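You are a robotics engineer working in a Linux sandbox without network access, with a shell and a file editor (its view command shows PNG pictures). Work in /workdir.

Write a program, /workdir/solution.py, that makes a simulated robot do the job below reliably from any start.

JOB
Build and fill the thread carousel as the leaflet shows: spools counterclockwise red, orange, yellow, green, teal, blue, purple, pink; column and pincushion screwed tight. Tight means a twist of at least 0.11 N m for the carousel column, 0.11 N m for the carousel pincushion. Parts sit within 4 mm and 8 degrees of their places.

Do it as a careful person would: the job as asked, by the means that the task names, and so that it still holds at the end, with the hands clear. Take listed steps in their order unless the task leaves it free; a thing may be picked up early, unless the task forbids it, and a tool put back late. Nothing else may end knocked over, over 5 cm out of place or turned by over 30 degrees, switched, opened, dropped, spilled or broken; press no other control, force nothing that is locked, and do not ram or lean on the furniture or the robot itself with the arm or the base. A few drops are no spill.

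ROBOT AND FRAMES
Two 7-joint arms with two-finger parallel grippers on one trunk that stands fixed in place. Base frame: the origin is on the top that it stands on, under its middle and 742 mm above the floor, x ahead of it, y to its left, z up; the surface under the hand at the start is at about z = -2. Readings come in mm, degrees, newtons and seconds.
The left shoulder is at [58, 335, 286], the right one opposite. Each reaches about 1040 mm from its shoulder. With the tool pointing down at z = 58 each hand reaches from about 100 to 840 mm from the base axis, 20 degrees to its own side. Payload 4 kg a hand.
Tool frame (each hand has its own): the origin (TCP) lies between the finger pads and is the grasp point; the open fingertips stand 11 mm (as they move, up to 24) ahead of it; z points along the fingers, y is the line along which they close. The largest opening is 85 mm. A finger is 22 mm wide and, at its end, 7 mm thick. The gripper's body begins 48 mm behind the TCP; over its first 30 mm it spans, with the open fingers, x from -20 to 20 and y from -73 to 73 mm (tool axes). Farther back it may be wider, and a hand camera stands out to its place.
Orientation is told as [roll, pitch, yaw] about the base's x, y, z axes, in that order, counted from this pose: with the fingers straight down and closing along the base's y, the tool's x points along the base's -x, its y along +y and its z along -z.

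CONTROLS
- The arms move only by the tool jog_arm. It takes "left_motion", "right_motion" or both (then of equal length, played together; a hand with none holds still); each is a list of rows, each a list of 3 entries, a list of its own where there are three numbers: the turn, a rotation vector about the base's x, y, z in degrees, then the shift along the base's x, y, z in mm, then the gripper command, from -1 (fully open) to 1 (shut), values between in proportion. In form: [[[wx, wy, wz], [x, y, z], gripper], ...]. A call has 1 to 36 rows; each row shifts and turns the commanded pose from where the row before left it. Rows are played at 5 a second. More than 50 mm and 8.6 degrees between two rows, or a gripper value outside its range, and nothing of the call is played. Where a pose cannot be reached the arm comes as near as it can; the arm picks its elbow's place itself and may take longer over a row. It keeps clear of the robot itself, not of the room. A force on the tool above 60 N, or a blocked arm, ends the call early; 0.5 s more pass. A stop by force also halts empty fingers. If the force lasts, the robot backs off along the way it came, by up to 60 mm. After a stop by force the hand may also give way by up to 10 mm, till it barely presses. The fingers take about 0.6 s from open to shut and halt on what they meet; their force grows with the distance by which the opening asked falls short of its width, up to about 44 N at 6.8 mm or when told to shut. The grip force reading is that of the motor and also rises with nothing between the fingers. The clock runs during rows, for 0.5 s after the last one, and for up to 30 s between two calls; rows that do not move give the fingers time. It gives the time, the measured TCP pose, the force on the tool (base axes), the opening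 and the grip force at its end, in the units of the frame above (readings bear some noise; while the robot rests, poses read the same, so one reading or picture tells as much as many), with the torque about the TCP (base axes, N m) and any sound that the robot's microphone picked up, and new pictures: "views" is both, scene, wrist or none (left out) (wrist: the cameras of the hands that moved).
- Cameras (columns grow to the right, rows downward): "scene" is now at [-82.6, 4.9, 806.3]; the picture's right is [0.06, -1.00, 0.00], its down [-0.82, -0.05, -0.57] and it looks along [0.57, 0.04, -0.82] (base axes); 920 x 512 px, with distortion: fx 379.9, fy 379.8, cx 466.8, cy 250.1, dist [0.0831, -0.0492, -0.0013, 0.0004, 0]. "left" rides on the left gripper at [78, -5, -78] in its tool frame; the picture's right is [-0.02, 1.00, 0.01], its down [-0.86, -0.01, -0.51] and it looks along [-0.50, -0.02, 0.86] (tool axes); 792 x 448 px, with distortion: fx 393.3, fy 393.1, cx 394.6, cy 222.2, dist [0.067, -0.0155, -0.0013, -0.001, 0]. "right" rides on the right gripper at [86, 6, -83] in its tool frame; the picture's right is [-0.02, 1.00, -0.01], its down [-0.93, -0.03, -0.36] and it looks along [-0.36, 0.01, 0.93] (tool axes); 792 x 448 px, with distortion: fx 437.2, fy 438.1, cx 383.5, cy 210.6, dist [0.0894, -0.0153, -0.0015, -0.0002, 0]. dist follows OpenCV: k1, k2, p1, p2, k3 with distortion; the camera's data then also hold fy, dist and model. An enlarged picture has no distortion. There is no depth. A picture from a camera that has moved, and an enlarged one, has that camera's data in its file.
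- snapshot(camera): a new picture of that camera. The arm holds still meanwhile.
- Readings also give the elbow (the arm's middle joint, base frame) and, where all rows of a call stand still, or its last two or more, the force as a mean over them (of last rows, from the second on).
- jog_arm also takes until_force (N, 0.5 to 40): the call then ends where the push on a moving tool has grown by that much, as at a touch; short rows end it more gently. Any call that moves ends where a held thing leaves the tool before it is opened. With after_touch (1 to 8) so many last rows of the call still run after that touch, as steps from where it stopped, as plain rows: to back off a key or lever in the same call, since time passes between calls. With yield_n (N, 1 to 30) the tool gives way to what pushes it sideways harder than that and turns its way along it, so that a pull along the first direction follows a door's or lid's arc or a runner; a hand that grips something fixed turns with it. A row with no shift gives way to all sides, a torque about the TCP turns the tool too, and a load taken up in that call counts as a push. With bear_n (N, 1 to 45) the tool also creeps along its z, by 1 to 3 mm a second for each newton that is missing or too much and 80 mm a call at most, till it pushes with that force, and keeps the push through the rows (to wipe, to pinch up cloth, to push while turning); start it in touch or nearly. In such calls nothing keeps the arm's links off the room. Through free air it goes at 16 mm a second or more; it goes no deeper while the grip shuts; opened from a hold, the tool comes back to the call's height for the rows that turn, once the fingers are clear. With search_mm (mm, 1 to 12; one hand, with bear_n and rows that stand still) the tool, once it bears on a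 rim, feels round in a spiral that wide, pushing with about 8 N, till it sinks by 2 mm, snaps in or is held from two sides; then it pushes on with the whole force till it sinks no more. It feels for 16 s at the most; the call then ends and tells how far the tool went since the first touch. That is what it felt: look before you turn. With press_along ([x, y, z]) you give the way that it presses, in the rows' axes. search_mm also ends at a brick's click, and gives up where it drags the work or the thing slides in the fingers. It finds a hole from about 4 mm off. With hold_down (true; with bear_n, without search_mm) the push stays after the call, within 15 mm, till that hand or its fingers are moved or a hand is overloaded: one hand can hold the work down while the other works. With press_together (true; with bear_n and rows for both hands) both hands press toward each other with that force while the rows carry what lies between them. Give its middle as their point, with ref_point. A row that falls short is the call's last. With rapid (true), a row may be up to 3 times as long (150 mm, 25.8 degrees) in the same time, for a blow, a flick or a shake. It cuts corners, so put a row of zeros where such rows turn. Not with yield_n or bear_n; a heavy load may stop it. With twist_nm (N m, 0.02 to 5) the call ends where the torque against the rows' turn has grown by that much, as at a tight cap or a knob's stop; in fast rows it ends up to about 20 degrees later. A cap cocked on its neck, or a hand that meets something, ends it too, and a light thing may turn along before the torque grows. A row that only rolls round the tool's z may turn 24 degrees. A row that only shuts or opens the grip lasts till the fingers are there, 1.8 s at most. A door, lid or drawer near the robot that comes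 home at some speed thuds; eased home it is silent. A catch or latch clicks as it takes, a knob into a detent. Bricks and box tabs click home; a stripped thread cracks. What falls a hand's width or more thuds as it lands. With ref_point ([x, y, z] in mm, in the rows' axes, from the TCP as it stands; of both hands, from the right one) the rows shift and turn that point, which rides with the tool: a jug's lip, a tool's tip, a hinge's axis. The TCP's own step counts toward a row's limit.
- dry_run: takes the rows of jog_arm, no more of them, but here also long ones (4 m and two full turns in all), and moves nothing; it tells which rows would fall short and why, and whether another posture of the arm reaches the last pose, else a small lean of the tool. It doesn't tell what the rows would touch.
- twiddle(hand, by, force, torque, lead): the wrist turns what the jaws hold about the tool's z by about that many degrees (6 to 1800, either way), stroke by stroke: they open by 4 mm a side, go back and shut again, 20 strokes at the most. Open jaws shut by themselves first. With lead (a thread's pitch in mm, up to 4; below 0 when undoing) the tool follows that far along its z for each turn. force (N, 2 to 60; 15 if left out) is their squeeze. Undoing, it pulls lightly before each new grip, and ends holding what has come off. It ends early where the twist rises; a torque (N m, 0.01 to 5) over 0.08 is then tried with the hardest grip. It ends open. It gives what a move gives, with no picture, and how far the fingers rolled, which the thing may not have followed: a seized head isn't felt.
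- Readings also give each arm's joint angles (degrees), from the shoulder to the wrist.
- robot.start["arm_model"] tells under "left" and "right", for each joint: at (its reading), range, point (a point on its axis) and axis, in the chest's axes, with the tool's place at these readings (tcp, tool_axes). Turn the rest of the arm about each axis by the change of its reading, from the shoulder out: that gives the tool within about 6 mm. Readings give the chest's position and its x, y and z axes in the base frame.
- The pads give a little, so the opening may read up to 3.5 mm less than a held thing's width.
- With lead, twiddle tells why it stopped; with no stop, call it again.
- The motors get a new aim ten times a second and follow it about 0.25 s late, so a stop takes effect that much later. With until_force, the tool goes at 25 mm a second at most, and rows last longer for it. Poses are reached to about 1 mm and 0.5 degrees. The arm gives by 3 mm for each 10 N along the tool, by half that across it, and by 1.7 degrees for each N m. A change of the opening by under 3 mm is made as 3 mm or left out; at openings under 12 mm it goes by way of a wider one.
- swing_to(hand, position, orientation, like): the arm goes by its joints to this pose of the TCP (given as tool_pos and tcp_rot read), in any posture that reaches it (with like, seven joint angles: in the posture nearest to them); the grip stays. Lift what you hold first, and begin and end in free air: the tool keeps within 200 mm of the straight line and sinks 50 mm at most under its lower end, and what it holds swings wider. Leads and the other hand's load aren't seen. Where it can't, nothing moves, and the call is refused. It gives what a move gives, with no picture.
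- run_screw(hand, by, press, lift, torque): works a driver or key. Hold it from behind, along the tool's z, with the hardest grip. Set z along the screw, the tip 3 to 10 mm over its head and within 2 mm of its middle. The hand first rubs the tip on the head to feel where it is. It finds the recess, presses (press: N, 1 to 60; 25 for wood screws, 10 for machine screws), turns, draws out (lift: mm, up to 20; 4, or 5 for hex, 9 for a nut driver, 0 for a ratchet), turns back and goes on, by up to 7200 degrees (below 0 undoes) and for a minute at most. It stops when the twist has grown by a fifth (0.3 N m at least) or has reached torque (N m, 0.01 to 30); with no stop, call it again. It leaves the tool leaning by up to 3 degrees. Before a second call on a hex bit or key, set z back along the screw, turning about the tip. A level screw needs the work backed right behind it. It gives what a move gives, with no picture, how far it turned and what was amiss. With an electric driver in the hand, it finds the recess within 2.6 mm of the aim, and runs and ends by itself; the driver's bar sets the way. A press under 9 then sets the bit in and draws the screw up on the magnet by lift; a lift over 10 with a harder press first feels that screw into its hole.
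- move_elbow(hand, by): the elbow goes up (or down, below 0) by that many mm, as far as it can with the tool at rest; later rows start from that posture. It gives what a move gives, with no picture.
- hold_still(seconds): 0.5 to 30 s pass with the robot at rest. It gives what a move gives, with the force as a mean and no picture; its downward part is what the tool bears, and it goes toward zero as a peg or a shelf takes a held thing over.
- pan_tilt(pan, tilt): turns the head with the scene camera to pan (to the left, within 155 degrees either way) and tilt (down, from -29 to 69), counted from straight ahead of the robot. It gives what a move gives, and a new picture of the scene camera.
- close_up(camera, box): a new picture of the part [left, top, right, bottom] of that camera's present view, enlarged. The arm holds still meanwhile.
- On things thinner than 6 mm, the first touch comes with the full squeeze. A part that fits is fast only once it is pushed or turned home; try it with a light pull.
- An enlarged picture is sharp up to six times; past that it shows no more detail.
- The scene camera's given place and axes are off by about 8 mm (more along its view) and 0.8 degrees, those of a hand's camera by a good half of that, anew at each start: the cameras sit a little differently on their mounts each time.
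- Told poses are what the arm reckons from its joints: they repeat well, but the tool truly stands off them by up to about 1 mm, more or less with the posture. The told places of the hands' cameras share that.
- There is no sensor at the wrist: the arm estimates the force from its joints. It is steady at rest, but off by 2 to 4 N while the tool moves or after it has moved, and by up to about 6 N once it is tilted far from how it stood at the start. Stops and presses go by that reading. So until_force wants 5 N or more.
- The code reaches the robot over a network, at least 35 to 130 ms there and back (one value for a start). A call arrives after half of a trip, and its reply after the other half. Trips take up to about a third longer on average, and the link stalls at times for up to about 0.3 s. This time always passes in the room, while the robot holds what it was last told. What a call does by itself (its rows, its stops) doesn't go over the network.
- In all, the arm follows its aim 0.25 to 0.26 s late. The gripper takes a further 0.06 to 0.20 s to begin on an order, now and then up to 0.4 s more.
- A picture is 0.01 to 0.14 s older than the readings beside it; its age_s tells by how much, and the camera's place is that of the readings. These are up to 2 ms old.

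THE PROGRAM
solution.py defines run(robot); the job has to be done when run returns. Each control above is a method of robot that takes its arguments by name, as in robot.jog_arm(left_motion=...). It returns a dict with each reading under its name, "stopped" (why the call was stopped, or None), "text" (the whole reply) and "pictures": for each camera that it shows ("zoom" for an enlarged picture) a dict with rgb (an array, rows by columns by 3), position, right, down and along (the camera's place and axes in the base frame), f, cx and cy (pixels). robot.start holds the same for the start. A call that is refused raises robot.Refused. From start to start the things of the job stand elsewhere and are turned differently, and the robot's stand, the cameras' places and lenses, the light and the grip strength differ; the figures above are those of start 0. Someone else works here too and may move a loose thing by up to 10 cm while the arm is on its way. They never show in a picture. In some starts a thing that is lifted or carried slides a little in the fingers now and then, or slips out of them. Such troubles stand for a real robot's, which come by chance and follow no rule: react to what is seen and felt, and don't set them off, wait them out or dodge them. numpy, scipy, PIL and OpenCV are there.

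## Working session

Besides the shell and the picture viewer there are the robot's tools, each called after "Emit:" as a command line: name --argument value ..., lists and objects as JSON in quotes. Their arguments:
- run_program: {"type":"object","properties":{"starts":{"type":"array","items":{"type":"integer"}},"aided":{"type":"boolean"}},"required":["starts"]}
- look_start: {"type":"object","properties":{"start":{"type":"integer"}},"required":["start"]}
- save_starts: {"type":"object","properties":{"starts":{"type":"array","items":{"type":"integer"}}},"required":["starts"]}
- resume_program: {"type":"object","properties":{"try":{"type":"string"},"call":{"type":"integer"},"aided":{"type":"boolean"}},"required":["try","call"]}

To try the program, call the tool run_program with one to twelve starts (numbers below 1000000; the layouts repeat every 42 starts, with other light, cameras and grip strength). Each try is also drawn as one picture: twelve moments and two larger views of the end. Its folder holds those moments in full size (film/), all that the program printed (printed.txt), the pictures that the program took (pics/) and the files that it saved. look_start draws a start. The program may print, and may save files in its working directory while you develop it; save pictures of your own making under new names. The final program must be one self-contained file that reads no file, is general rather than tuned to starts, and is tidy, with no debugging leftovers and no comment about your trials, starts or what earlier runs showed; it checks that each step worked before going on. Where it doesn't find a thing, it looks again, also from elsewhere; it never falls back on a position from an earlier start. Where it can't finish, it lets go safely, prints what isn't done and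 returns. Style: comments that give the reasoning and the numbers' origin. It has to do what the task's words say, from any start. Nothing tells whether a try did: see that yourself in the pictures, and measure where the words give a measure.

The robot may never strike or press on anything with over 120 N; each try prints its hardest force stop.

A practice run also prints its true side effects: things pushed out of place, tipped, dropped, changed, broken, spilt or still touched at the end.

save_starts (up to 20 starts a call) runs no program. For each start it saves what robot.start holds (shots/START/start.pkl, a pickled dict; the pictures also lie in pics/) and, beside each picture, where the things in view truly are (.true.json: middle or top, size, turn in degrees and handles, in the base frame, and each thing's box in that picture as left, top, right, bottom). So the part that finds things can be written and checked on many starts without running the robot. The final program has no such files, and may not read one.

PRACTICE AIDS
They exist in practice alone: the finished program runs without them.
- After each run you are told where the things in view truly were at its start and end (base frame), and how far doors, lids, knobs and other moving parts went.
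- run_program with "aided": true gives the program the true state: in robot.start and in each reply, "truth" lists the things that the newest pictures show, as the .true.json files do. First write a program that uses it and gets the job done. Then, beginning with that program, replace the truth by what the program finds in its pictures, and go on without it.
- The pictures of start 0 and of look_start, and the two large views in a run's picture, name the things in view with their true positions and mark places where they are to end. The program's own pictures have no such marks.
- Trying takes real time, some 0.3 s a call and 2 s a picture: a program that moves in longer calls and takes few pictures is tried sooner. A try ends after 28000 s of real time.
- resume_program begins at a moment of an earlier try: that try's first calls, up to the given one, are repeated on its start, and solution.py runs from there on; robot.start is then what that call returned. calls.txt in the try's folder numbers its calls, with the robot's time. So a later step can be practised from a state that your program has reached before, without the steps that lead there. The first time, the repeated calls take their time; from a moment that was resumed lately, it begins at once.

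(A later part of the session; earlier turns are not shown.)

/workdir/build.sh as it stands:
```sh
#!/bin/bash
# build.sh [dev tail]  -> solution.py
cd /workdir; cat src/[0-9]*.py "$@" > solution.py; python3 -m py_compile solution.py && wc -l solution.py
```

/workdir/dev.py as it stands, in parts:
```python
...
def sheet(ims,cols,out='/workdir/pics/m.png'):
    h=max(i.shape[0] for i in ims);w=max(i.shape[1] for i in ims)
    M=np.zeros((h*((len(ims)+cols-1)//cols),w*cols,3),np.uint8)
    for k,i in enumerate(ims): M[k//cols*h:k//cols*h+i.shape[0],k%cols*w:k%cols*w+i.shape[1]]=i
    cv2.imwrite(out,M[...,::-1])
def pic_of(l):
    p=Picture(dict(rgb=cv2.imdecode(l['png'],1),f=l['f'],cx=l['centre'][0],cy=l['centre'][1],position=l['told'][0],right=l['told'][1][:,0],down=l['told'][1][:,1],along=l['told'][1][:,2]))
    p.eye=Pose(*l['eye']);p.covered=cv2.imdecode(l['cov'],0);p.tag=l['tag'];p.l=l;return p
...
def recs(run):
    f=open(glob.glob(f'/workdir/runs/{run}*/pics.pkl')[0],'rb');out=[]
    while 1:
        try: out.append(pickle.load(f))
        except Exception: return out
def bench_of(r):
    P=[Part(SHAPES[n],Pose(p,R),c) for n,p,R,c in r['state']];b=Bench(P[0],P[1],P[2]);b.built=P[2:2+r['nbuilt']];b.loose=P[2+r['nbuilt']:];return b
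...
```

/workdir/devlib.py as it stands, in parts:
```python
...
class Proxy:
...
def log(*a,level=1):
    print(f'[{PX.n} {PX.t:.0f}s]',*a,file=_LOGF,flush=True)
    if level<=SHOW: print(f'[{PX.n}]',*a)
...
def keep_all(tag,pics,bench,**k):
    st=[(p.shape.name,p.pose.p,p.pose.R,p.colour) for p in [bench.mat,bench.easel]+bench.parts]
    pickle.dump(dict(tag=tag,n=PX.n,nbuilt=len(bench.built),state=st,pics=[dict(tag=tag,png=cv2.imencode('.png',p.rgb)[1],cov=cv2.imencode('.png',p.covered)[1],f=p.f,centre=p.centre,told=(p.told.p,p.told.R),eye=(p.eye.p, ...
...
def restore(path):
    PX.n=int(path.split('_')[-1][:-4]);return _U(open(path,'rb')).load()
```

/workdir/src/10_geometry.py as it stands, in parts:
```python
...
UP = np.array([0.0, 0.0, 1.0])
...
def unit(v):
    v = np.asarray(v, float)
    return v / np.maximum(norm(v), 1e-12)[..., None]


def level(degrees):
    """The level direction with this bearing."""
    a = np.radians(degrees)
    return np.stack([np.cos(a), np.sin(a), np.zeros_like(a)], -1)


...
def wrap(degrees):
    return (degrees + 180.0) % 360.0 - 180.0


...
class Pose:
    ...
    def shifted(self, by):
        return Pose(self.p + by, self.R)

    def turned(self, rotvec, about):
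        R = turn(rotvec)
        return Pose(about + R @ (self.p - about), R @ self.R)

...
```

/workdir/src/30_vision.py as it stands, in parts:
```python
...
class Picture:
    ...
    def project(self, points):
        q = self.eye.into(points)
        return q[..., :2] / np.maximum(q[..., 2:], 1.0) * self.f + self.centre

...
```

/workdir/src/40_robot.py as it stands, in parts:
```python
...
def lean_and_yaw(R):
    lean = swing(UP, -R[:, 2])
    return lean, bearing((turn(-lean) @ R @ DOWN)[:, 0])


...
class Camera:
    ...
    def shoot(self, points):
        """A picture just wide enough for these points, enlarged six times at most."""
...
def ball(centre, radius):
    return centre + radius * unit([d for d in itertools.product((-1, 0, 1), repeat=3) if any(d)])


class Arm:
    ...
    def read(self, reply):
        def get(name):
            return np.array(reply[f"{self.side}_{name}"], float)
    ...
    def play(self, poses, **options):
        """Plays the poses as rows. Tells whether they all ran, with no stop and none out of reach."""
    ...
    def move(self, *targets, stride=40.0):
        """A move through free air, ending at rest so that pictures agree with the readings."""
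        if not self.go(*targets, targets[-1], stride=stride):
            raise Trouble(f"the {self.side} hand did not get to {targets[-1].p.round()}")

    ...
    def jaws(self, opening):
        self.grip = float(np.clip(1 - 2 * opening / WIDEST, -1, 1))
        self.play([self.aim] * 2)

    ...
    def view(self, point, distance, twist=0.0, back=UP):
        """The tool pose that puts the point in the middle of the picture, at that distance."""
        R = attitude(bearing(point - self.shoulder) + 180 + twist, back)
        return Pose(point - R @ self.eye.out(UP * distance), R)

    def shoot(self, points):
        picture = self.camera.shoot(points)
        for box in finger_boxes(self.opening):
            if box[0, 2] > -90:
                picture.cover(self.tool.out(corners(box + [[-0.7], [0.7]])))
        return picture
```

View /workdir/pics/m.png

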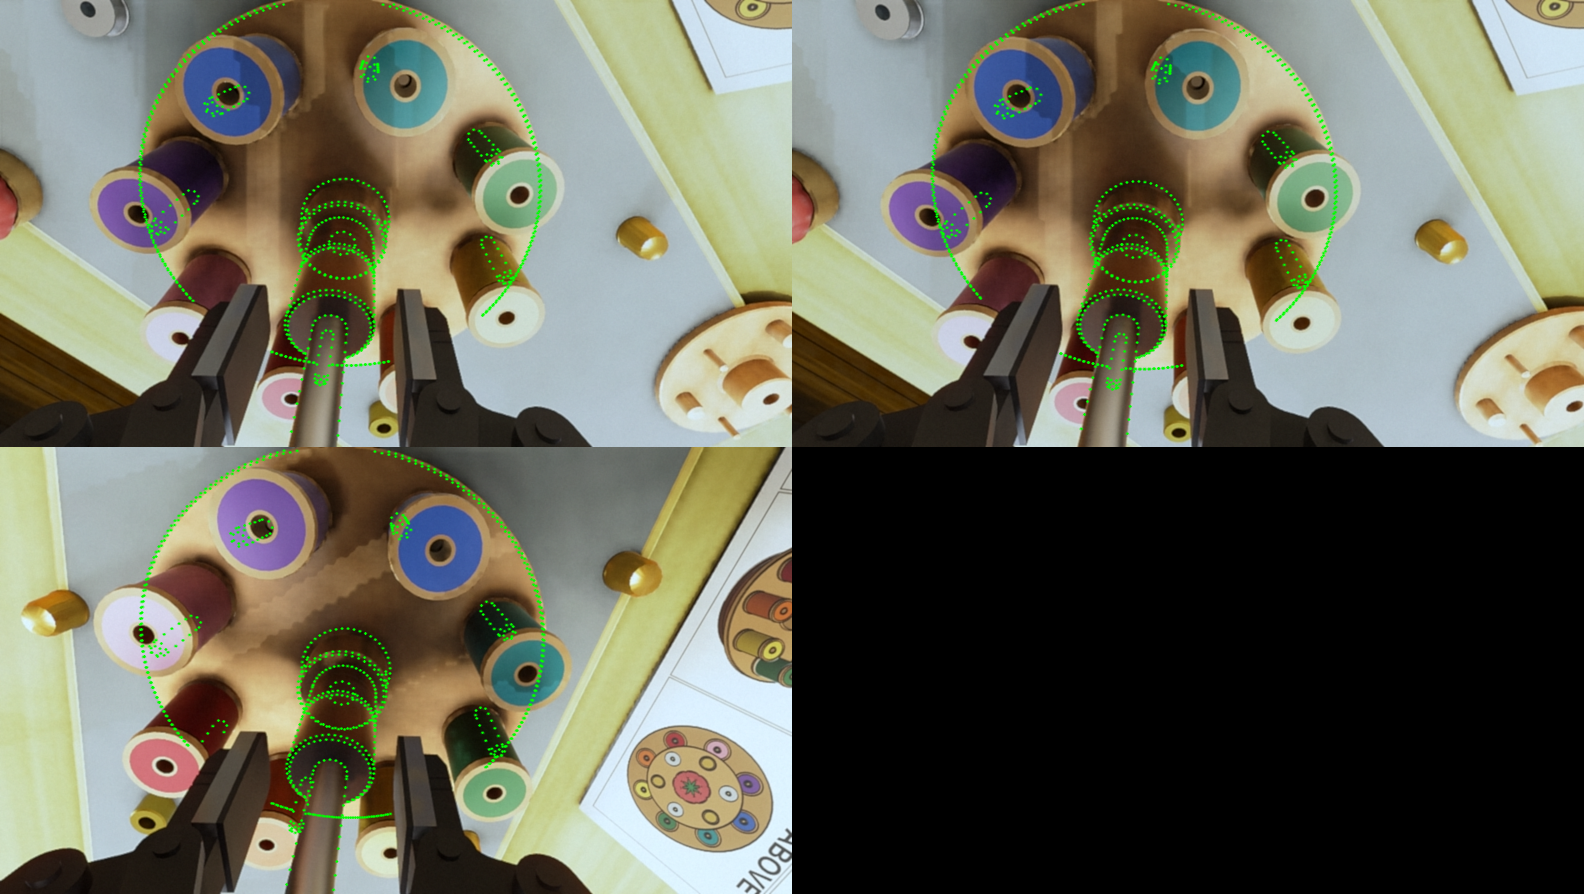

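```bash
cd /workdir && tail -8 runs/013*/calls.txt | cut -c1-200; cat > tail_x.py <<'E'
def run(robot):
    global PX
    PX=Proxy(robot)
    job=restore('/workdir/runs/012_start7/state_319.pkl')
    arm=job.active;part=arm.load
    seat=job.seat(10)
    def st(t): log(t,'foot',part.pose.p-seat,'F',arm.force,'T',np.round(arm.torque*100),'op',arm.opening,'j7',arm.joints[6])
    def curve(t,step,n,**k):
        o=[];y0=lean_and_yaw(arm.tool.R)[1]
        for i in range(n):
            arm.play([arm.aim.turned(UP*step,arm.aim.p)],**k);o.append('%.1f:%d'%(wrap(lean_and_yaw(arm.tool.R)[1]-y0),round(arm.torque[2]*100)))
        log(t,' '.join(o),'F',arm.force)
    def truth():
        r=PX.snapshot(camera='scene');log([(t['name'][:13],t.get('turn',t)) for t in r['truth'][:2]])
    try:
        curve('free cw',-2,12);curve('free ccw',2,12)
        for i in range(10):
            arm.play([arm.aim.shifted(-UP*1.3)]);st('down')
            if arm.force[2]>10:break
        r=arm.read(PX.twiddle(hand=arm.side,by=1800,force=15,torque=0.16,lead=1.25));arm.aim=arm.tool
        st('tw');log([l for l in r['text'].split('\n') if not l.startswith(('left_','right_','chest','head','time'))])
        arm.play([arm.aim.turned(UP*8*i,arm.aim.p) for i in range(1,12)])
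        curve('open cw',-2,6)
        arm.jaws(0);st('shut')
        curve('held ccw',1,25)
        curve('held cw',-1,45)
        truth()
        curve('held ccw',1,25)
    except BaseException: log(traceback.format_exc()[-700:],level=0)
E
./build.sh devlib.py tail_x.py
```

```text
319 548.5 s jog_arm
320 551.0 s jog_arm
321 600.0 s twiddle
322 600.1 s close_up
323 659.0 s twiddle
324 659.2 s close_up
325 685.6 s twiddle
326 685.7 s close_up
1595 solution.py
```

Emit:
resume_program --try "012_start7" --call 319 --aided true

```text
start 7: the program ran to its end; ended at 726 s after 139 calls; force stops 0; side effects: carousel column is still touched; picture: runs/014_start7/film.png
truly, at the start (base frame, mm): carousel base middle [477.0, 79.0, 42.0], turned 92.0 degrees; bearing ring middle [597.0, -284.0, 10.0], turned 7.0 degrees; large turntable middle [413.0, -236.0, 24.0], turned 139.0 degrees; carousel spool middle [483.0, 336.0, 26.0], turned 58.0 degrees; carousel spool middle [514.0, 432.0, 26.0], turned 64.0 degrees; carousel spool middle [341.0, 292.0, 26.0], turned -90.0 degrees; carousel spool middle [619.0, 51.0, 26.0], turned 75.0 degrees; carousel spool middle [569.0, 274.0, 26.0], turned 31.0 degrees; carousel spool middle [487.0, 278.0, 26.0], turned 54.0 degrees; carousel spool middle [454.0, 237.0, 26.0], turned 62.0 degrees; carousel spool middle [520.0, 217.0, 26.0], turned 109.0 degrees; small turntable middle [365.0, 367.0, 18.0], turned 46.0 degrees; carousel bobbin middle [501.0, -55.0, 10.0], turned 138.0 degrees; carousel thimble middle [624.0, 95.0, 15.0], turned 113.0 degrees; carousel bobbin middle [404.0, -105.0, 10.0], turned -6.0 degrees; carousel thimble middle [452.0, 186.0, 15.0], turned -152.0 degrees
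truly, at the end (base frame, mm): carousel base middle [476.0, 80.0, 42.0], turned 92.0 degrees; large turntable middle [477.0, 80.0, 56.0], turned 164.0 degrees; carousel spool middle [536.0, 112.0, 67.0], turned 27.0 degrees; carousel spool middle [495.0, 145.0, 67.0], turned 23.0 degrees; carousel spool middle [444.0, 139.0, 67.0], turned -110.0 degrees; carousel spool middle [411.0, 99.0, 67.0], turned 94.0 degrees; carousel spool middle [418.0, 47.0, 67.0], turned -20.0 degrees; carousel spool middle [458.0, 15.0, 67.0], turned -3.0 degrees; carousel spool middle [509.0, 20.0, 67.0], turned 42.0 degrees; carousel spool middle [542.0, 61.0, 67.0], turned 138.0 degrees; small turntable middle [365.0, 367.0, 18.0], turned 46.0 degrees; carousel bobbin middle [500.0, -55.0, 10.0], turned 138.0 degrees; carousel thimble middle [624.0, 95.0, 15.0], turned 113.0 degrees; carousel bobbin middle [404.0, -104.0, 10.0], turned -6.0 degrees; carousel thimble middle [372.0, 212.0, 15.0], turned -153.0 degrees; carousel bobbin middle [622.0, -123.0, 10.0], turned 124.0 degrees
```

```bash
cd /workdir && cat runs/014*/log.txt
```

```text
[331 558s] free cw -1.9:-13 -3.8:-9 -6.0:-14 -7.8:-9 -10.0:-10 -11.9:-15 -13.8:-5 -16.0:-4 -17.9:-1 -19.8:-12 -21.7:-11 -24.1:-3 F [0.9 2.  0.1]
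[343 568s] free ccw 2.1:-5 4.1:-1 6.3:-2 8.0:2 10.0:-8 11.8:-11 14.1:-6 15.9:-13 17.9:-6 20.2:4 22.1:0 24.0:-4 F [-0.2 -0.9 -2.1]
[344 569s] down foot [ 0.  -0.3 14.3] F [-0.4  1.2 -1.1] T [-14. -13.   0.] op 25.5 j7 11.9
[345 570s] down foot [-0.1  0.3 13. ] F [-0.5 -1.4 -1.9] T [ 23. -17.   2.] op 25.5 j7 11.9
[346 571s] down foot [ 0.1  0.3 11.4] F [ 0.6 -1.9 -1.1] T [29.  1. -4.] op 25.5 j7 11.9
[347 571s] down foot [ 0.   0.3 10.1] F [ 1.4  0.5 -1.4] T [-5. 13. -6.] op 25.5 j7 11.9
[348 572s] down foot [-0.1  0.2  8.9] F [-0.4  0.7 -0.2] T [-6. -8. -8.] op 25.5 j7 11.9
[349 573s] down foot [-0.2 -0.   8.7] F [-0.7  0.2  1.5] T [-10.  -9.  -7.] op 25.5 j7 11.9
[350 574s] down foot [0.  0.2 6. ] F [-0.3 -0.6  1.1] T [  4. -15. -13.] op 25.5 j7 12.0
[351 575s] down foot [-0.1 -0.2  5.2] F [-0.9 -2.4  0.9] T [ -9. -11.  -8.] op 25.5 j7 11.8
[352 576s] down foot [-0.7 -0.8  3.2] F [ 2.7 -3.5 -1.6] T [14. 45.  4.] op 25.5 j7 11.9
[353 576s] down foot [-0.7 -0.6  3.2] F [ 1.1 -4.5  0.5] T [12. 43.  3.] op 25.5 j7 11.9
[354 639s] tw foot [-0.9  1.2  1. ] F [-0.3  0.5 -2.1] T [ 4. -5. -9.] op 38.5 j7 -168.0
[354 639s] ['fingers rolled: 910.0', 'strokes: 6']
[361 647s] open cw -1.7:-2 -3.7:1 -5.6:-7 -7.9:-2 -9.7:-6 -11.8:-11 F [ 3.4 -2.6 -0.7]
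[362 648s] shut foot [-1.4  0.1  1.2] F [ 3.3 -2.5 -0.8] T [ 11.  18. -10.] op 26.0 j7 -101.3
[387 668s] held ccw 0.7:-12 1.8:-12 2.9:-6 3.6:-11 4.7:-15 5.9:-14 7.0:-11 7.6:-12 8.6:-9 9.7:-10 10.8:-14 11.7:-14 12.8:-9 13.9:-9 14.8:-7 15.9:-10 16.9:-8 17.9:-14 18.9:-14 19.9:-17 20.8:-19 21.8:-15 22.8:-11 23.9:0 24.5:-1 F [ 1.9  1.5 -3.4]
[432 705s] held cw -0.3:3 -1.4:-6 -2.4:-7 -3.6:-16 -4.6:-8 -5.6:-8 -6.7:-10 -7.7:-11 -8.7:-7 -9.7:-11 -10.7:-3 -11.7:-5 -12.6:-5 -13.6:-4 -14.6:-4 -15.6:0 -16.5:-1 -17.5:0 -18.8:9 -19.6:11 -20.6:8 -21.6:6 -22.6:-1 -23.9:5 -24.7:11 -25.6:9 -26.6:-1 -27.6:-2 -28.6:-3 -29.6:-7 -30.6:-4 -31.5:-8 -32.5:-10 -33.5:-11 -34.8:-8 -35.8:3 -36.8:0 -37.7:2 -38.7:-1 -39.7:-5 -40.7:-10 -41.7:-5 -42.7:-3 -43.6:0 -44.6:1 F [ 0.1 -0.9 -1.3]
[433 705s] [('carousel base', {'name': 'carousel base', 'centre': [476.0, 80.0, 42.0], 'size': [140.0, 140.0, 75.0], 'yaw': 92.0, 'tilt': 0, 'foot_top_z': [4.0, 79.0]}), ('large turntab', {'name': 'large turntable', 'centre': [477.0, 80.0, 56.0], 'size': [180.0, 180.0, 40.0], 'yaw': 164.0, 'tilt': 0, 'foot_top_z': [36.0, 76.0]})]
[458 726s] held ccw 0.8:-9 1.8:-8 2.8:-10 3.7:-7 4.8:-4 5.7:-10 6.7:-9 7.7:-12 8.7:-13 9.6:-7 10.6:0 11.6:-5 12.9:-4 13.7:-2 14.7:1 15.7:-3 16.7:-3 17.6:-5 18.6:-8 19.6:-6 20.9:2 21.9:-6 22.9:-7 23.8:-10 24.8:-13 F [-0.8 -0.8 -0.1]
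```

```bash
cd /workdir && for r in 012_start7 013_start7 014_start7; do ls -l --time-style=full-iso runs/$r | awk '{print $7,$9,$5}' | sort | cut -c1-8,19-; echo; done; ps aux --sort=-%cpu | head -5 | cut -c1-200
```

```text
  
00:00:00 calls.txt 6328
00:00:00 film.png 1768831
07:47:31 solution.py 80957
07:49:42 state_61.pkl 3563200
07:50:25 state_80.pkl 3563578
07:51:25 state_115.pkl 3563750
07:52:00 state_135.pkl 3563926
07:52:34 state_154.pkl 3564098
07:53:12 state_176.pkl 3564274
07:53:46 state_197.pkl 3564449
07:55:18 state_244.pkl 3564616
07:55:54 state_263.pkl 3564794
07:56:36 state_282.pkl 3564962
07:57:22 state_303.pkl 3565150
07:57:52 pics 12288
07:57:52 pics.pkl 37505448
07:57:56 log.txt 10749
07:57:56 printed.txt 408
07:57:56 state_319.pkl 3565325
07:58:22 film 4096

  
00:00:00 calls.txt 6471
00:00:00 film.png 1790302
07:59:21 solution.py 81628
07:59:21 printed.txt 0
08:13:25 log.txt 3417
08:13:26 pics 4096
08:13:26 pics.pkl 1515010
08:13:46 film 4096

  
00:00:00 calls.txt 9109
00:00:00 film.png 1322993
08:14:28 solution.py 82189
08:14:28 printed.txt 0
08:14:29 pics.pkl 0
08:26:20 pics 4096
08:28:17 log.txt 2734
08:29:50 film 4096

USER       PID %CPU %MEM    VSZ   RSS TTY      STAT START   TIME COMMAND
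root         1  0.2  0.3  65008 13012 ?        S<Ll 06:50   0:14 /process_api --firecracker-init --addr 0.0.0.0:2024 --max-ws-buffer-size 32768 --block-local-connections --log-vsock-port 5002 --contro
root       783  0.2  0.0      0     0 ?        I    06:58   0:13 [kdamond.0]
643        499  0.0  0.0   7664  1120 ?        Sl   06:51   0:00 line_io_tools/binary_backend --uid 1000 --gid 1000 --startup-timeout 60 --env {"AWS_CA_BUNDLE": "/etc/ssl/certs/ca-certificates.crt", "
```

```bash
cd /workdir && cat > tail_x.py <<'E'
def run(robot):
    global PX
    PX=Proxy(robot)
    job=restore('/workdir/runs/012_start7/state_319.pkl')
    arm=job.active;part=arm.load
    seat=job.seat(10);T0=time.time()
    def st(t):
        tr=[(t['centre'],t['yaw']) for t in arm.reply['truth'] if t['name'] in('carousel base','large turntable')]
        log(t,'%.0f'%(time.time()-T0),'foot',part.pose.p-seat,'F',arm.force,'T',np.round(arm.torque*100),'op',arm.opening,'j7',arm.joints[6],tr)
    def roll(deg,step=23,lead=1.25,**k):
        n=int(np.ceil(abs(deg)/step));c=part.pose.p.copy();a=arm.aim
        return arm.play([a.turned(a.axis*deg*i/n,a.p).shifted(a.axis*lead*deg*i/n/360) for i in range(1,n+1)],**k)
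    try:
        arm.play([arm.aim.shifted(-UP*2*i) for i in range(1,7)],views='scene');st('down')
        roll(150,twist_nm=0.25);st('roll')
        for i in range(6):
            arm.jaws(36);st('open')
            roll(-165-arm.joints[6] if 0 else -(165-arm.joints[6]) if arm.joints[6]<0 else -300,lead=0);st('back')
            arm.jaws(0);st('shut')
            if i<2: ok=roll(320,twist_nm=0.25);st('roll')
            else:
                for k in range(5):
                    ok=roll(64,8,twist_nm=0.25,views='scene');st('roll')
                    if not ok or abs(arm.reply['truth'][0]['yaw']-92)>3: ok=False;break
            if not ok:break
        arm.jaws(36);st('open')
        roll(-(165-arm.joints[6]),lead=0);arm.jaws(0);st('shut')
        for k in range(3):
            roll(10,2,views='scene');st('more');arm.jaws(36);st('open');arm.jaws(0);st('shut')
        for k in range(4):
            roll(16,2,bear_n=15,views='scene');st('press');arm.jaws(36);st('open');arm.jaws(0);st('shut')
    except BaseException: log(traceback.format_exc()[-700:],level=0)
E
./build.sh devlib.py tail_x.py
```

```text
1598 solution.py
```

Emit:
resume_program --try "012_start7" --call 319 --aided true

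```text
start 7: the program ran to its end; ended at 710 s after 66 calls; force stops 0; side effects: carousel column is still touched; picture: runs/015_start7/film.png
truly, at the start (base frame, mm): carousel base middle [477.0, 79.0, 42.0], turned 92.0 degrees; bearing ring middle [597.0, -284.0, 10.0], turned 7.0 degrees; large turntable middle [413.0, -236.0, 24.0], turned 139.0 degrees; carousel spool middle [483.0, 336.0, 26.0], turned 58.0 degrees; carousel spool middle [514.0, 432.0, 26.0], turned 64.0 degrees; carousel spool middle [341.0, 292.0, 26.0], turned -90.0 degrees; carousel spool middle [619.0, 51.0, 26.0], turned 75.0 degrees; carousel spool middle [569.0, 274.0, 26.0], turned 31.0 degrees; carousel spool middle [487.0, 278.0, 26.0], turned 54.0 degrees; carousel spool middle [454.0, 237.0, 26.0], turned 62.0 degrees; carousel spool middle [520.0, 217.0, 26.0], turned 109.0 degrees; small turntable middle [365.0, 367.0, 18.0], turned 46.0 degrees; carousel bobbin middle [501.0, -55.0, 10.0], turned 138.0 degrees; carousel thimble middle [624.0, 95.0, 15.0], turned 113.0 degrees; carousel bobbin middle [404.0, -105.0, 10.0], turned -6.0 degrees; carousel thimble middle [452.0, 186.0, 15.0], turned -152.0 degrees
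truly, at the end (base frame, mm): carousel base middle [479.0, 81.0, 42.0], turned 93.0 degrees; large turntable middle [479.0, 81.0, 56.0], turned 165.0 degrees; carousel spool middle [538.0, 114.0, 67.0], turned 28.0 degrees; carousel spool middle [497.0, 146.0, 67.0], turned 24.0 degrees; carousel spool middle [445.0, 140.0, 67.0], turned -109.0 degrees; carousel spool middle [413.0, 100.0, 67.0], turned 95.0 degrees; carousel spool middle [420.0, 48.0, 67.0], turned -19.0 degrees; carousel spool middle [461.0, 16.0, 67.0], turned -2.0 degrees; carousel spool middle [512.0, 22.0, 67.0], turned 42.0 degrees; carousel spool middle [544.0, 63.0, 67.0], turned 139.0 degrees; small turntable middle [365.0, 367.0, 18.0], turned 46.0 degrees; carousel bobbin middle [501.0, -54.0, 10.0], turned 138.0 degrees; carousel thimble middle [624.0, 96.0, 15.0], turned 113.0 degrees; carousel bobbin middle [405.0, -104.0, 10.0], turned -6.0 degrees; carousel thimble middle [372.0, 212.0, 15.0], turned -153.0 degrees; carousel bobbin middle [622.0, -123.0, 10.0], turned 124.0 degrees
```

```bash
cd /workdir && cat runs/015*/log.txt
```

```text
[320 550s] down 7 foot [0.1 0.3 9.1] F [-1.1  0.   9.6] T [-38.  33. -10.] op 25.5 j7 11.9 [([477.0, 79.0, 42.0], 92.0), ([477.0, 79.0, 56.0], 164.0)]
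[321 555s] roll 35 foot [-1.4 -0.2  2.7] F [-3.2 -5.6  0.6] T [11. -4. -2.] op 25.5 j7 -112.8 [([477.0, 79.0, 42.0], 92.0), ([477.0, 80.0, 56.0], 164.0)]
[322 556s] open 45 foot [-1.4 -0.2  2.7] F [ 0.7 -0.8 -0.7] T [11.  0. -3.] op 36.3 j7 -112.8 [([477.0, 79.0, 42.0], 92.0), ([477.0, 80.0, 56.0], 164.0)]
[323 561s] back 64 foot [1.7 1.6 3. ] F [-0.7  0.9 -1.3] T [-11. -23.  -5.] op 36.3 j7 97.6 [([477.0, 79.0, 42.0], 92.0), ([477.0, 80.0, 56.0], 164.0)]
[324 562s] shut 71 foot [1.  0.1 3.1] F [-1.2 -2.8  0.4] T [ 0. -5. -2.] op 25.5 j7 97.7 [([477.0, 79.0, 42.0], 92.0), ([477.0, 80.0, 56.0], 164.0)]
[325 568s] roll 107 foot [1.  1.4 1.7] F [-2.  -2.5 -2. ] T [-17. -29.   5.] op 25.5 j7 -151.9 [([478.0, 79.0, 42.0], 93.0), ([478.0, 80.0, 56.0], 164.0)]
[326 569s] open 111 foot [1.  2.3 2. ] F [ 1.5  0.2 -1.8] T [-8.  4.  1.] op 36.3 j7 -152.1 [([478.0, 79.0, 42.0], 93.0), ([478.0, 80.0, 56.0], 164.0)]
[327 574s] back 140 foot [1.1 1.7 2.8] F [-2.  -0.3  4.2] T [  4. -26. -10.] op 36.3 j7 93.2 [([478.0, 79.0, 42.0], 93.0), ([478.0, 80.0, 56.0], 164.0)]
[328 575s] shut 149 foot [1.1 0.2 3. ] F [-1.2 -1.8  4.3] T [-18.   1. -12.] op 25.5 j7 93.3 [([478.0, 79.0, 42.0], 93.0), ([478.0, 80.0, 56.0], 164.0)]
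[329 582s] roll 194 foot [0.8 1.  2. ] F [-3.2 -1.7  4.8] T [29. -9. -8.] op 25.5 j7 -153.9 [([478.0, 80.0, 42.0], 93.0), ([478.0, 80.0, 56.0], 164.0)]
[330 584s] open 206 foot [0.9 0.6 2.1] F [-2.  -1.1 -0.1] T [ 15. -29. -16.] op 36.3 j7 -153.8 [([478.0, 80.0, 42.0], 93.0), ([478.0, 80.0, 56.0], 164.0)]
[331 589s] back 236 foot [0.4 3.2 2.5] F [-2.3 -1.2  3.6] T [22. -7.  0.] op 36.3 j7 94.4 [([478.0, 80.0, 42.0], 93.0), ([478.0, 80.0, 56.0], 164.0)]
[332 590s] shut 244 foot [0.3 0.7 2.8] F [-4.5 -4.4  3.4] T [-12.  -1.  -3.] op 26.0 j7 94.8 [([478.0, 80.0, 42.0], 93.0), ([478.0, 80.0, 56.0], 164.0)]
[333 593s] roll 259 foot [0.6 0.6 2.5] F [-1.8 -0.8  2.8] T [-2.  8. -7.] op 26.0 j7 36.9 [([478.0, 80.0, 42.0], 93.0), ([478.0, 80.0, 56.0], 164.0)]
[334 595s] roll 273 foot [0.6 0.6 2.5] F [-1.9 -2.3  4. ] T [-7.  8.  5.] op 26.0 j7 -20.4 [([478.0, 80.0, 42.0], 93.0), ([478.0, 80.0, 56.0], 164.0)]
[335 597s] roll 287 foot [0.7 0.2 2.2] F [-0.4 -1.9  4.4] T [-28.  34.   2.] op 26.0 j7 -76.9 [([478.0, 80.0, 42.0], 93.0), ([478.0, 80.0, 56.0], 164.0)]
[336 599s] roll 300 foot [0.5 0.3 1.9] F [-1.2 -4.   4.9] T [-21.  17.   2.] op 26.0 j7 -131.8 [([478.0, 80.0, 42.0], 93.0), ([478.0, 80.0, 56.0], 164.0)]
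[337 602s] roll 313 foot [0.4 0.6 1.5] F [-2.9 -3.   3.2] T [ 24.   3. -11.] op 26.0 j7 -174.8 [([478.0, 80.0, 42.0], 93.0), ([479.0, 80.0, 56.0], 164.0)]
[338 603s] open 323 foot [0.5 0.4 1.4] F [ 0.3 -1.8 -1.8] T [ 30.   4. -12.] op 36.7 j7 -174.6 [([478.0, 80.0, 42.0], 93.0), ([479.0, 80.0, 56.0], 164.0)]
[339 609s] back 352 foot [1.2 1.6 2.5] F [-0.6 -1.   2.5] T [ 0. 12. -4.] op 36.7 j7 108.2 [([478.0, 80.0, 42.0], 93.0), ([479.0, 80.0, 56.0], 164.0)]
[340 611s] shut 360 foot [1.6 1.1 2.6] F [-1.9 -2.7  3.2] T [  6. -10.  -1.] op 25.5 j7 108.4 [([478.0, 80.0, 42.0], 93.0), ([479.0, 80.0, 56.0], 164.0)]
[341 613s] roll 376 foot [1.3 0.1 2.6] F [-1.1 -4.3  3.5] T [16. 11. -8.] op 25.5 j7 47.7 [([479.0, 80.0, 42.0], 93.0), ([479.0, 80.0, 56.0], 164.0)]
[342 615s] roll 391 foot [ 0.1 -0.2  2.4] F [-4.7 -4.6  3.1] T [  1. -38.  -1.] op 25.5 j7 -11.5 [([479.0, 80.0, 42.0], 93.0), ([479.0, 80.0, 56.0], 164.0)]
[343 617s] roll 405 foot [-0.4  0.8  2.1] F [-1.5 -2.   3.3] T [-18.  -2.  -5.] op 25.5 j7 -69.5 [([479.0, 80.0, 42.0], 93.0), ([479.0, 80.0, 56.0], 164.0)]
[344 620s] roll 420 foot [0.1 2.  1.9] F [ 0.9 -2.5  2.5] T [ 7. 33. -2.] op 25.5 j7 -126.7 [([479.0, 80.0, 42.0], 93.0), ([479.0, 80.0, 56.0], 164.0)]
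[345 622s] roll 434 foot [1.4 2.1 1.6] F [ 2.2 -1.8  2.5] T [ 7. 12. -5.] op 25.5 j7 -174.8 [([479.0, 80.0, 42.0], 93.0), ([479.0, 80.0, 56.0], 164.0)]
[346 623s] open 441 foot [1.6 2.2 1.5] F [ 2.3 -1.1  1.4] T [16. 23. -7.] op 36.3 j7 -175.2 [([479.0, 80.0, 42.0], 93.0), ([479.0, 80.0, 56.0], 164.0)]
[347 629s] back 474 foot [1.1 2.  2.6] F [ 1.6 -3.   4.7] T [29. 35. -6.] op 36.3 j7 129.0 [([479.0, 80.0, 42.0], 93.0), ([479.0, 81.0, 56.0], 164.0)]
[348 631s] shut 482 foot [1.5 2.1 2.6] F [ 1.4 -2.2  5.9] T [16. 27. -5.] op 25.5 j7 128.9 [([479.0, 80.0, 42.0], 93.0), ([479.0, 81.0, 56.0], 164.0)]
[349 633s] roll 496 foot [2.  0.5 2.6] F [ 1.6 -2.8  4.1] T [ 3. 15. -2.] op 25.5 j7 68.9 [([479.0, 80.0, 42.0], 93.0), ([479.0, 81.0, 56.0], 164.0)]
[350 635s] roll 511 foot [ 0.8 -0.3  2.4] F [-1.4 -2.1  4.6] T [-1. -4. -8.] op 25.5 j7 9.4 [([479.0, 80.0, 42.0], 93.0), ([479.0, 81.0, 56.0], 164.0)]
[351 638s] roll 530 foot [-0.3  0.7  2. ] F [-0.1 -2.2  3. ] T [ 3.  2. -6.] op 25.5 j7 -47.8 [([479.0, 80.0, 42.0], 93.0), ([479.0, 81.0, 56.0], 164.0)]
[352 640s] roll 544 foot [-0.2  2.   1.8] F [ 0.3 -1.   3.2] T [  7.  17. -11.] op 25.5 j7 -104.6 [([479.0, 81.0, 42.0], 93.0), ([479.0, 81.0, 56.0], 164.0)]
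[353 643s] roll 559 foot [1.1 2.3 1.7] F [-0.2  0.1  3.5] T [-5. -7. -5.] op 25.5 j7 -160.6 [([479.0, 81.0, 42.0], 93.0), ([479.0, 81.0, 56.0], 164.0)]
[354 644s] open 567 foot [1.2 2.3 1.7] F [-0.1  0.2  3.4] T [-6. -7. -8.] op 36.3 j7 -160.5 [([479.0, 81.0, 42.0], 93.0), ([479.0, 81.0, 56.0], 164.0)]
[355 650s] back 597 foot [1.7 2.2 2.6] F [-1.  -0.1  4. ] T [-14.  -6. -13.] op 36.3 j7 134.0 [([479.0, 81.0, 42.0], 93.0), ([479.0, 81.0, 56.0], 164.0)]
[356 652s] shut 604 foot [2.  2.7 2.7] F [1.3 0.5 4.9] T [-13.  14.  -8.] op 25.5 j7 133.5 [([479.0, 81.0, 42.0], 93.0), ([479.0, 81.0, 56.0], 164.0)]
[357 654s] roll 620 foot [2.6 0.9 2.6] F [1.  0.5 2.7] T [-23. -30.  -4.] op 25.5 j7 73.3 [([479.0, 81.0, 42.0], 93.0), ([479.0, 81.0, 56.0], 164.0)]
[358 657s] roll 633 foot [ 1.  -0.2  2.3] F [-0.2 -1.4  2.7] T [-12.  34. -15.] op 25.5 j7 14.0 [([479.0, 81.0, 42.0], 93.0), ([479.0, 81.0, 56.0], 164.0)]
[359 660s] roll 653 foot [-0.3  0.3  2.2] F [-1.5 -1.4  4.7] T [  3.  23. -16.] op 25.5 j7 -44.3 [([479.0, 81.0, 42.0], 93.0), ([479.0, 81.0, 56.0], 164.0)]
[360 663s] roll 671 foot [-0.4  1.9  1.6] F [ 1.5 -1.   4.3] T [ 20.  41. -14.] op 25.5 j7 -100.7 [([479.0, 81.0, 42.0], 93.0), ([479.0, 81.0, 56.0], 164.0)]
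[361 666s] roll 691 foot [0.7 2.8 1.6] F [-1.1 -1.3  2.7] T [ 81. -20.  -7.] op 25.5 j7 -157.1 [([479.0, 81.0, 42.0], 93.0), ([479.0, 81.0, 56.0], 164.0)]
[362 667s] open 698 foot [0.8 0.9 1.6] F [-0.4  0.3  3.6] T [ 15. -13.  -6.] op 36.3 j7 -157.7 [([479.0, 81.0, 42.0], 93.0), ([479.0, 81.0, 56.0], 164.0)]
[364 674s] shut 737 foot [0.8 1.8 2.9] F [ 0.4 -0.1  7. ] T [ 10.  11. -18.] op 25.5 j7 136.0 [([479.0, 81.0, 42.0], 93.0), ([479.0, 81.0, 56.0], 164.0)]
[365 676s] more 747 foot [0.8 1.8 2.8] F [0.1 1.3 6.3] T [  4.   5. -10.] op 25.5 j7 126.7 [([479.0, 81.0, 42.0], 93.0), ([479.0, 81.0, 56.0], 164.0)]
[366 678s] open 758 foot [1.  1.6 2.9] F [0.5 0.5 0.8] T [ -3.   3. -13.] op 36.3 j7 126.6 [([479.0, 81.0, 42.0], 93.0), ([479.0, 81.0, 56.0], 164.0)]
[367 679s] shut 764 foot [0.8 1.8 2.9] F [0.2 1.9 0.6] T [-14.   1. -11.] op 25.5 j7 126.6 [([479.0, 81.0, 42.0], 93.0), ([479.0, 81.0, 56.0], 164.0)]
[368 681s] more 773 foot [1.2 1.9 2.9] F [-1.7 -1.3  6.4] T [14.  0.  2.] op 25.5 j7 117.1 [([479.0, 81.0, 42.0], 93.0), ([479.0, 81.0, 56.0], 164.0)]
[369 683s] open 782 foot [1.2 1.8 2.9] F [-0.9 -0.4  1. ] T [19. -7.  0.] op 36.3 j7 117.1 [([479.0, 81.0, 42.0], 93.0), ([479.0, 81.0, 56.0], 164.0)]
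[370 684s] shut 788 foot [1.2 1.9 2.9] F [-1.1 -0.3  1.2] T [ 23. -12.  -2.] op 25.5 j7 117.1 [([479.0, 81.0, 42.0], 93.0), ([479.0, 81.0, 56.0], 164.0)]
[371 685s] more 797 foot [1.3 1.8 2.9] F [-2.1 -1.4  5. ] T [  7. -19.   0.] op 25.5 j7 107.6 [([479.0, 81.0, 42.0], 93.0), ([479.0, 81.0, 56.0], 164.0)]
[372 687s] open 802 foot [1.4 1.8 2.8] F [-1.1 -0.3  0.4] T [ 12. -24.  -3.] op 36.3 j7 107.6 [([479.0, 81.0, 42.0], 93.0), ([479.0, 81.0, 56.0], 164.0)]
[373 688s] shut 807 foot [1.4 1.8 2.9] F [-1.2 -0.1  0.5] T [ 10. -26.  -3.] op 25.5 j7 107.6 [([479.0, 81.0, 42.0], 93.0), ([479.0, 81.0, 56.0], 164.0)]
[374 691s] press 820 foot [1.6 1.7 2.7] F [-1.3 -2.8 14. ] T [-34.  21.  -1.] op 25.5 j7 92.6 [([479.0, 81.0, 42.0], 93.0), ([479.0, 81.0, 56.0], 164.0)]
[375 692s] open 829 foot [1.6 1.8 2.8] F [ 0.7  1.3 -0.9] T [-25.  -1.  -2.] op 36.3 j7 92.7 [([479.0, 81.0, 42.0], 93.0), ([479.0, 81.0, 56.0], 164.0)]
[376 694s] shut 836 foot [1.6 1.7 2.8] F [ 0.7  1.3 -0.9] T [-25.  -2.  -2.] op 25.5 j7 92.7 [([479.0, 81.0, 42.0], 93.0), ([479.0, 81.0, 56.0], 164.0)]
[377 696s] press 848 foot [1.8 1.6 2.7] F [-0.9 -3.6 13.7] T [-15.  33.  -7.] op 25.5 j7 77.9 [([479.0, 81.0, 42.0], 93.0), ([479.0, 81.0, 56.0], 164.0)]
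[378 698s] open 858 foot [1.6 1.7 2.5] F [ 1.4  0.9 -0.5] T [-10.  23. -11.] op 36.3 j7 78.0 [([479.0, 81.0, 42.0], 93.0), ([479.0, 81.0, 56.0], 164.0)]
[379 699s] shut 864 foot [1.7 1.6 2.6] F [ 1.5  0.5 -0.4] T [-10.  22. -10.] op 25.5 j7 78.0 [([479.0, 81.0, 42.0], 93.0), ([479.0, 81.0, 56.0], 164.0)]
[380 701s] press 877 foot [1.9 1.4 2.4] F [-3.2 -4.7 15.9] T [-9. 11. -1.] op 25.5 j7 63.1 [([479.0, 81.0, 42.0], 93.0), ([479.0, 81.0, 56.0], 164.0)]
[381 703s] open 888 foot [1.9 1.4 2.5] F [ 0.  -0.7 -0.4] T [ 5. -8. -2.] op 36.3 j7 63.2 [([479.0, 81.0, 42.0], 93.0), ([479.0, 81.0, 56.0], 164.0)]
[382 705s] shut 896 foot [1.9 1.4 2.5] F [ 0.  -0.8 -0.3] T [ 5. -8. -3.] op 25.5 j7 63.2 [([479.0, 81.0, 42.0], 93.0), ([479.0, 81.0, 56.0], 165.0)]
[383 707s] press 910 foot [1.9 1.4 2.3] F [-3.1 -4.6 15.5] T [-2.  9.  1.] op 25.5 j7 48.5 [([479.0, 81.0, 42.0], 93.0), ([479.0, 81.0, 56.0], 165.0)]
[384 708s] open 921 foot [1.9 1.3 2.4] F [-0.5  0.2 -0.4] T [  3. -14.   0.] op 36.3 j7 48.5 [([479.0, 81.0, 42.0], 93.0), ([479.0, 81.0, 56.0], 165.0)]
[385 710s] shut 928 foot [1.9 1.3 2.4] F [-0.6  0.2 -0.3] T [  4. -15.   0.] op 25.5 j7 48.5 [([479.0, 81.0, 42.0], 93.0), ([479.0, 81.0, 56.0], 165.0)]
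```

```bash
cd /workdir && ls runs/015_start7/film runs/015_start7/pics | head -60; cat > t11.py <<'E'
exec(open('/workdir/dev.py').read())
ims=[]
for r in recs('013'):
    b=bench_of(r);p=pic_of(r['pics'][0])
    c=p.project(b.built[0].pose.p+UP*75).astype(int)
    im=p.rgb[c[1]-75:c[1]+75,c[0]-65:c[0]+65].astype(float)
    ims.append(cv2.resize(np.clip(255*(im/200)**.6,0,255).astype(np.uint8),None,fx=4,fy=4,interpolation=cv2.INTER_CUBIC))
sheet(ims,3)
E
python3 t11.py
```

```text
runs/015_start7/film:
00_548s.png
01_593s.png
02_597s.png
03_613s.png
04_620s.png
05_635s.png
06_640s.png
07_657s.png
08_666s.png
09_685s.png
10_696s.png
11_710s.png

runs/015_start7/pics:
361_scene.json
361_scene.png
375_scene.json
375_scene.png
376_scene.json
376_scene.png
377_scene.json
377_scene.png
378_scene.json
378_scene.png
379_scene.json
379_scene.png
383_scene.json
383_scene.png
384_scene.json
384_scene.png
385_scene.json
385_scene.png
386_scene.json
386_scene.png
387_scene.json
387_scene.png
391_scene.json
391_scene.png
392_scene.json
392_scene.png
393_scene.json
393_scene.png
394_scene.json
394_scene.png
395_scene.json
395_scene.png
399_scene.json
399_scene.png
400_scene.json
400_scene.png
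401_scene.json
401_scene.png
402_scene.json
402_scene.png
403_scene.json
403_scene.png
407_scene.json
407_scene.png
410_scene.json
```

View /workdir/pics/m.png

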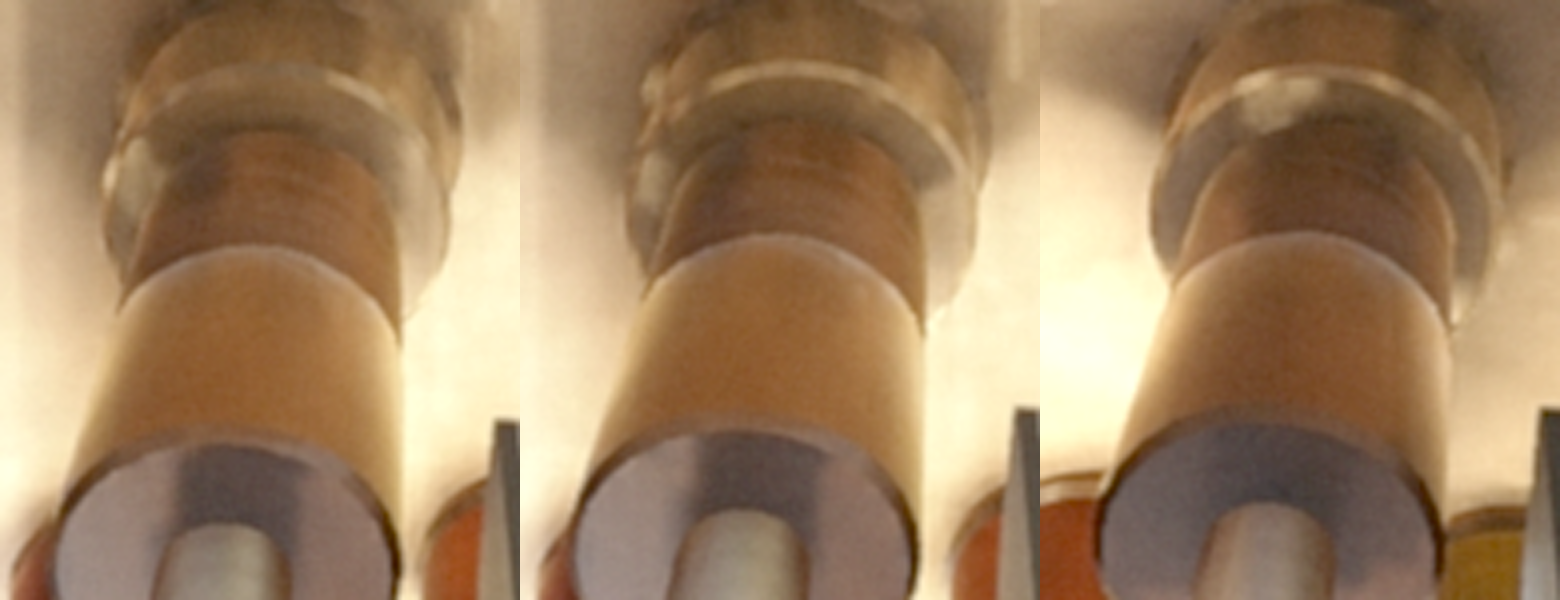

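View /workdir/runs/015_start7/film.png

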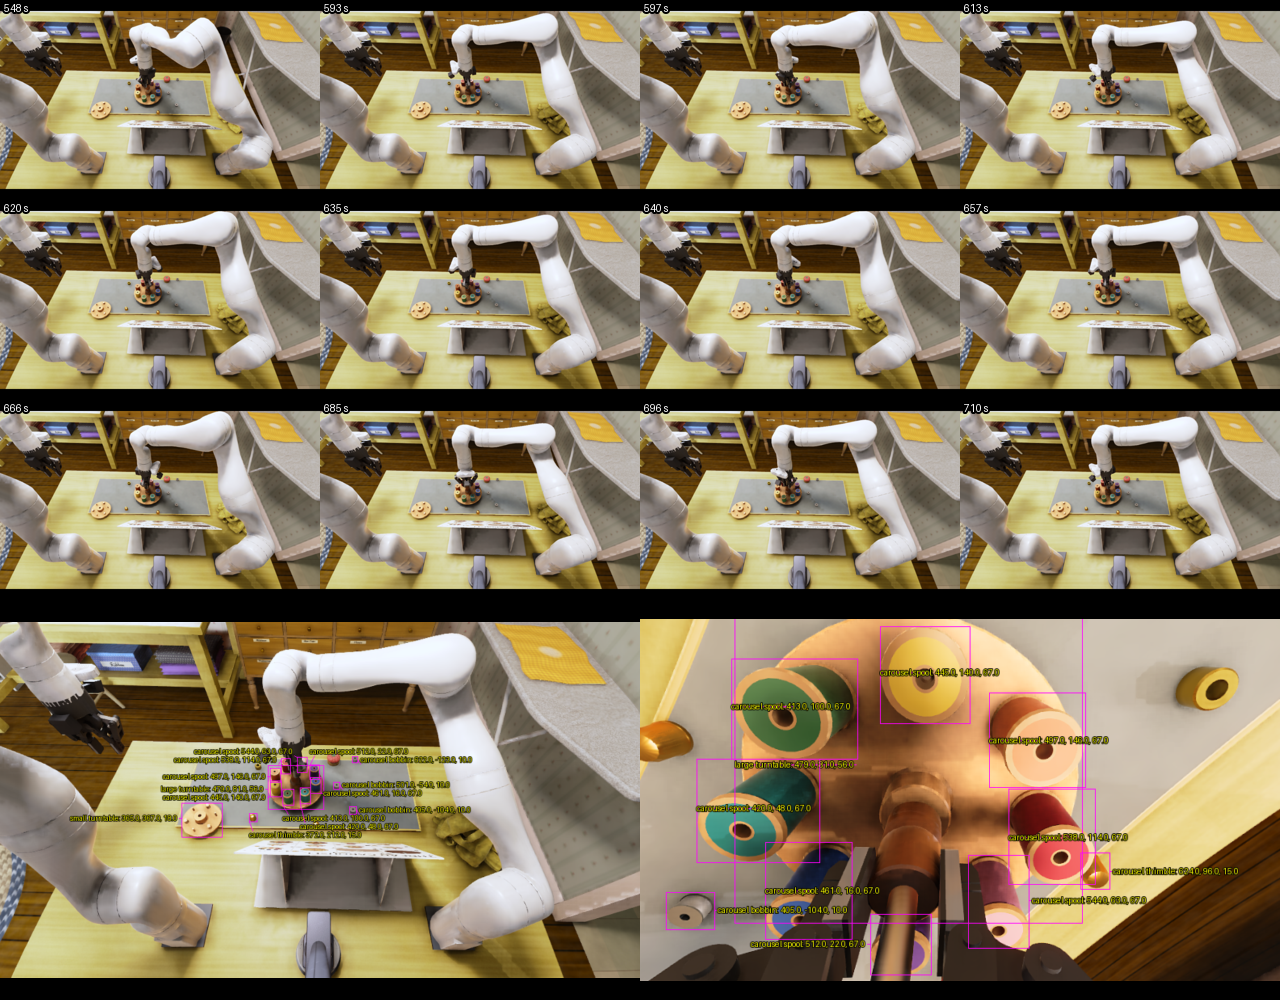

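```bash
cd /workdir && cat > tail_x.py <<'E'
def run(robot):
    global PX
    PX=Proxy(robot)
    job=restore('/workdir/runs/012_start7/state_319.pkl')
    arm=job.active;part=arm.load;left=job.arms[0]
    seat=job.seat(10);T0=time.time()
    def st(t,pic=True):
        tr=[(t['centre'][:2],t['yaw']) for t in arm.reply['truth'] if t['name'] in('carousel base',)]
        log(t,'%.0f'%(time.time()-T0),'foot',part.pose.p-seat,'F',arm.force,'T',np.round(arm.torque[2]*100),'j7',arm.joints[6],tr,[l for l in arm.reply['text'].split('\n') if not l.startswith(('left','right','chest','head','time'))])
        if pic: keep_all(t,[left.shoot(ball(seat+UP*8,15))],job.bench)
    def roll(deg,step=15,lead=0,**k):
        n=int(np.ceil(abs(deg)/step));a=arm.aim
        return arm.play([a.turned(a.axis*deg*i/n,a.p).shifted(a.axis*lead*deg*i/n/360) for i in range(1,n+1)],**k)
    try:
        left.grip=-1.
        v=left.view(seat,300,127,unit(UP+.55*level(96.5)))
        left.move(v.shifted(UP*60),v)
        st('start')
        arm.play([arm.aim.shifted(-UP*2*i) for i in range(1,3)],views='scene');st('down')
        arm.play([arm.aim]*3,bear_n=8,search_mm=2);st('search')
        roll(120,bear_n=8);st('roll')
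        for i in range(5):
            arm.jaws(36);st('open')
            roll(-240)
            arm.jaws(0)
            roll(240,bear_n=8);st('roll')
        arm.jaws(36);st('open')
        PX.hold_still(seconds=3);st('still',False)
    except BaseException: log(traceback.format_exc()[-700:],level=0)
E
./build.sh devlib.py tail_x.py
```

```text
1595 solution.py
```

Emit:
resume_program --try "012_start7" --call 319 --aided true

```text
start 7: the program ran to its end; ended at 641 s after 41 calls; force stops 0; side effects: carousel column is still touched; picture: runs/016_start7/film.png
truly, at the start (base frame, mm): carousel base middle [477.0, 79.0, 42.0], turned 92.0 degrees; bearing ring middle [597.0, -284.0, 10.0], turned 7.0 degrees; large turntable middle [413.0, -236.0, 24.0], turned 139.0 degrees; carousel spool middle [483.0, 336.0, 26.0], turned 58.0 degrees; carousel spool middle [514.0, 432.0, 26.0], turned 64.0 degrees; carousel spool middle [341.0, 292.0, 26.0], turned -90.0 degrees; carousel spool middle [619.0, 51.0, 26.0], turned 75.0 degrees; carousel spool middle [569.0, 274.0, 26.0], turned 31.0 degrees; carousel spool middle [487.0, 278.0, 26.0], turned 54.0 degrees; carousel spool middle [454.0, 237.0, 26.0], turned 62.0 degrees; carousel spool middle [520.0, 217.0, 26.0], turned 109.0 degrees; small turntable middle [365.0, 367.0, 18.0], turned 46.0 degrees; carousel bobbin middle [501.0, -55.0, 10.0], turned 138.0 degrees; carousel thimble middle [624.0, 95.0, 15.0], turned 113.0 degrees; carousel bobbin middle [404.0, -105.0, 10.0], turned -6.0 degrees; carousel thimble middle [452.0, 186.0, 15.0], turned -152.0 degrees
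truly, at the end (base frame, mm): carousel base middle [478.0, 80.0, 42.0], turned 92.0 degrees; large turntable middle [478.0, 81.0, 56.0], turned 164.0 degrees; carousel spool middle [537.0, 113.0, 67.0], turned 27.0 degrees; carousel spool middle [497.0, 146.0, 67.0], turned 23.0 degrees; carousel spool middle [445.0, 140.0, 67.0], turned -110.0 degrees; carousel spool middle [413.0, 100.0, 67.0], turned 94.0 degrees; carousel spool middle [419.0, 48.0, 67.0], turned -20.0 degrees; carousel spool middle [459.0, 16.0, 67.0], turned -3.0 degrees; carousel spool middle [510.0, 21.0, 67.0], turned 41.0 degrees; carousel spool middle [544.0, 61.0, 67.0], turned 137.0 degrees; small turntable middle [365.0, 367.0, 18.0], turned 46.0 degrees; carousel bobbin middle [501.0, -54.0, 10.0], turned 138.0 degrees; carousel thimble middle [624.0, 96.0, 15.0], turned 113.0 degrees; carousel bobbin middle [405.0, -104.0, 10.0], turned -6.0 degrees; carousel thimble middle [372.0, 212.0, 15.0], turned -153.0 degrees; carousel bobbin middle [622.0, -123.0, 10.0], turned 124.0 degrees
```

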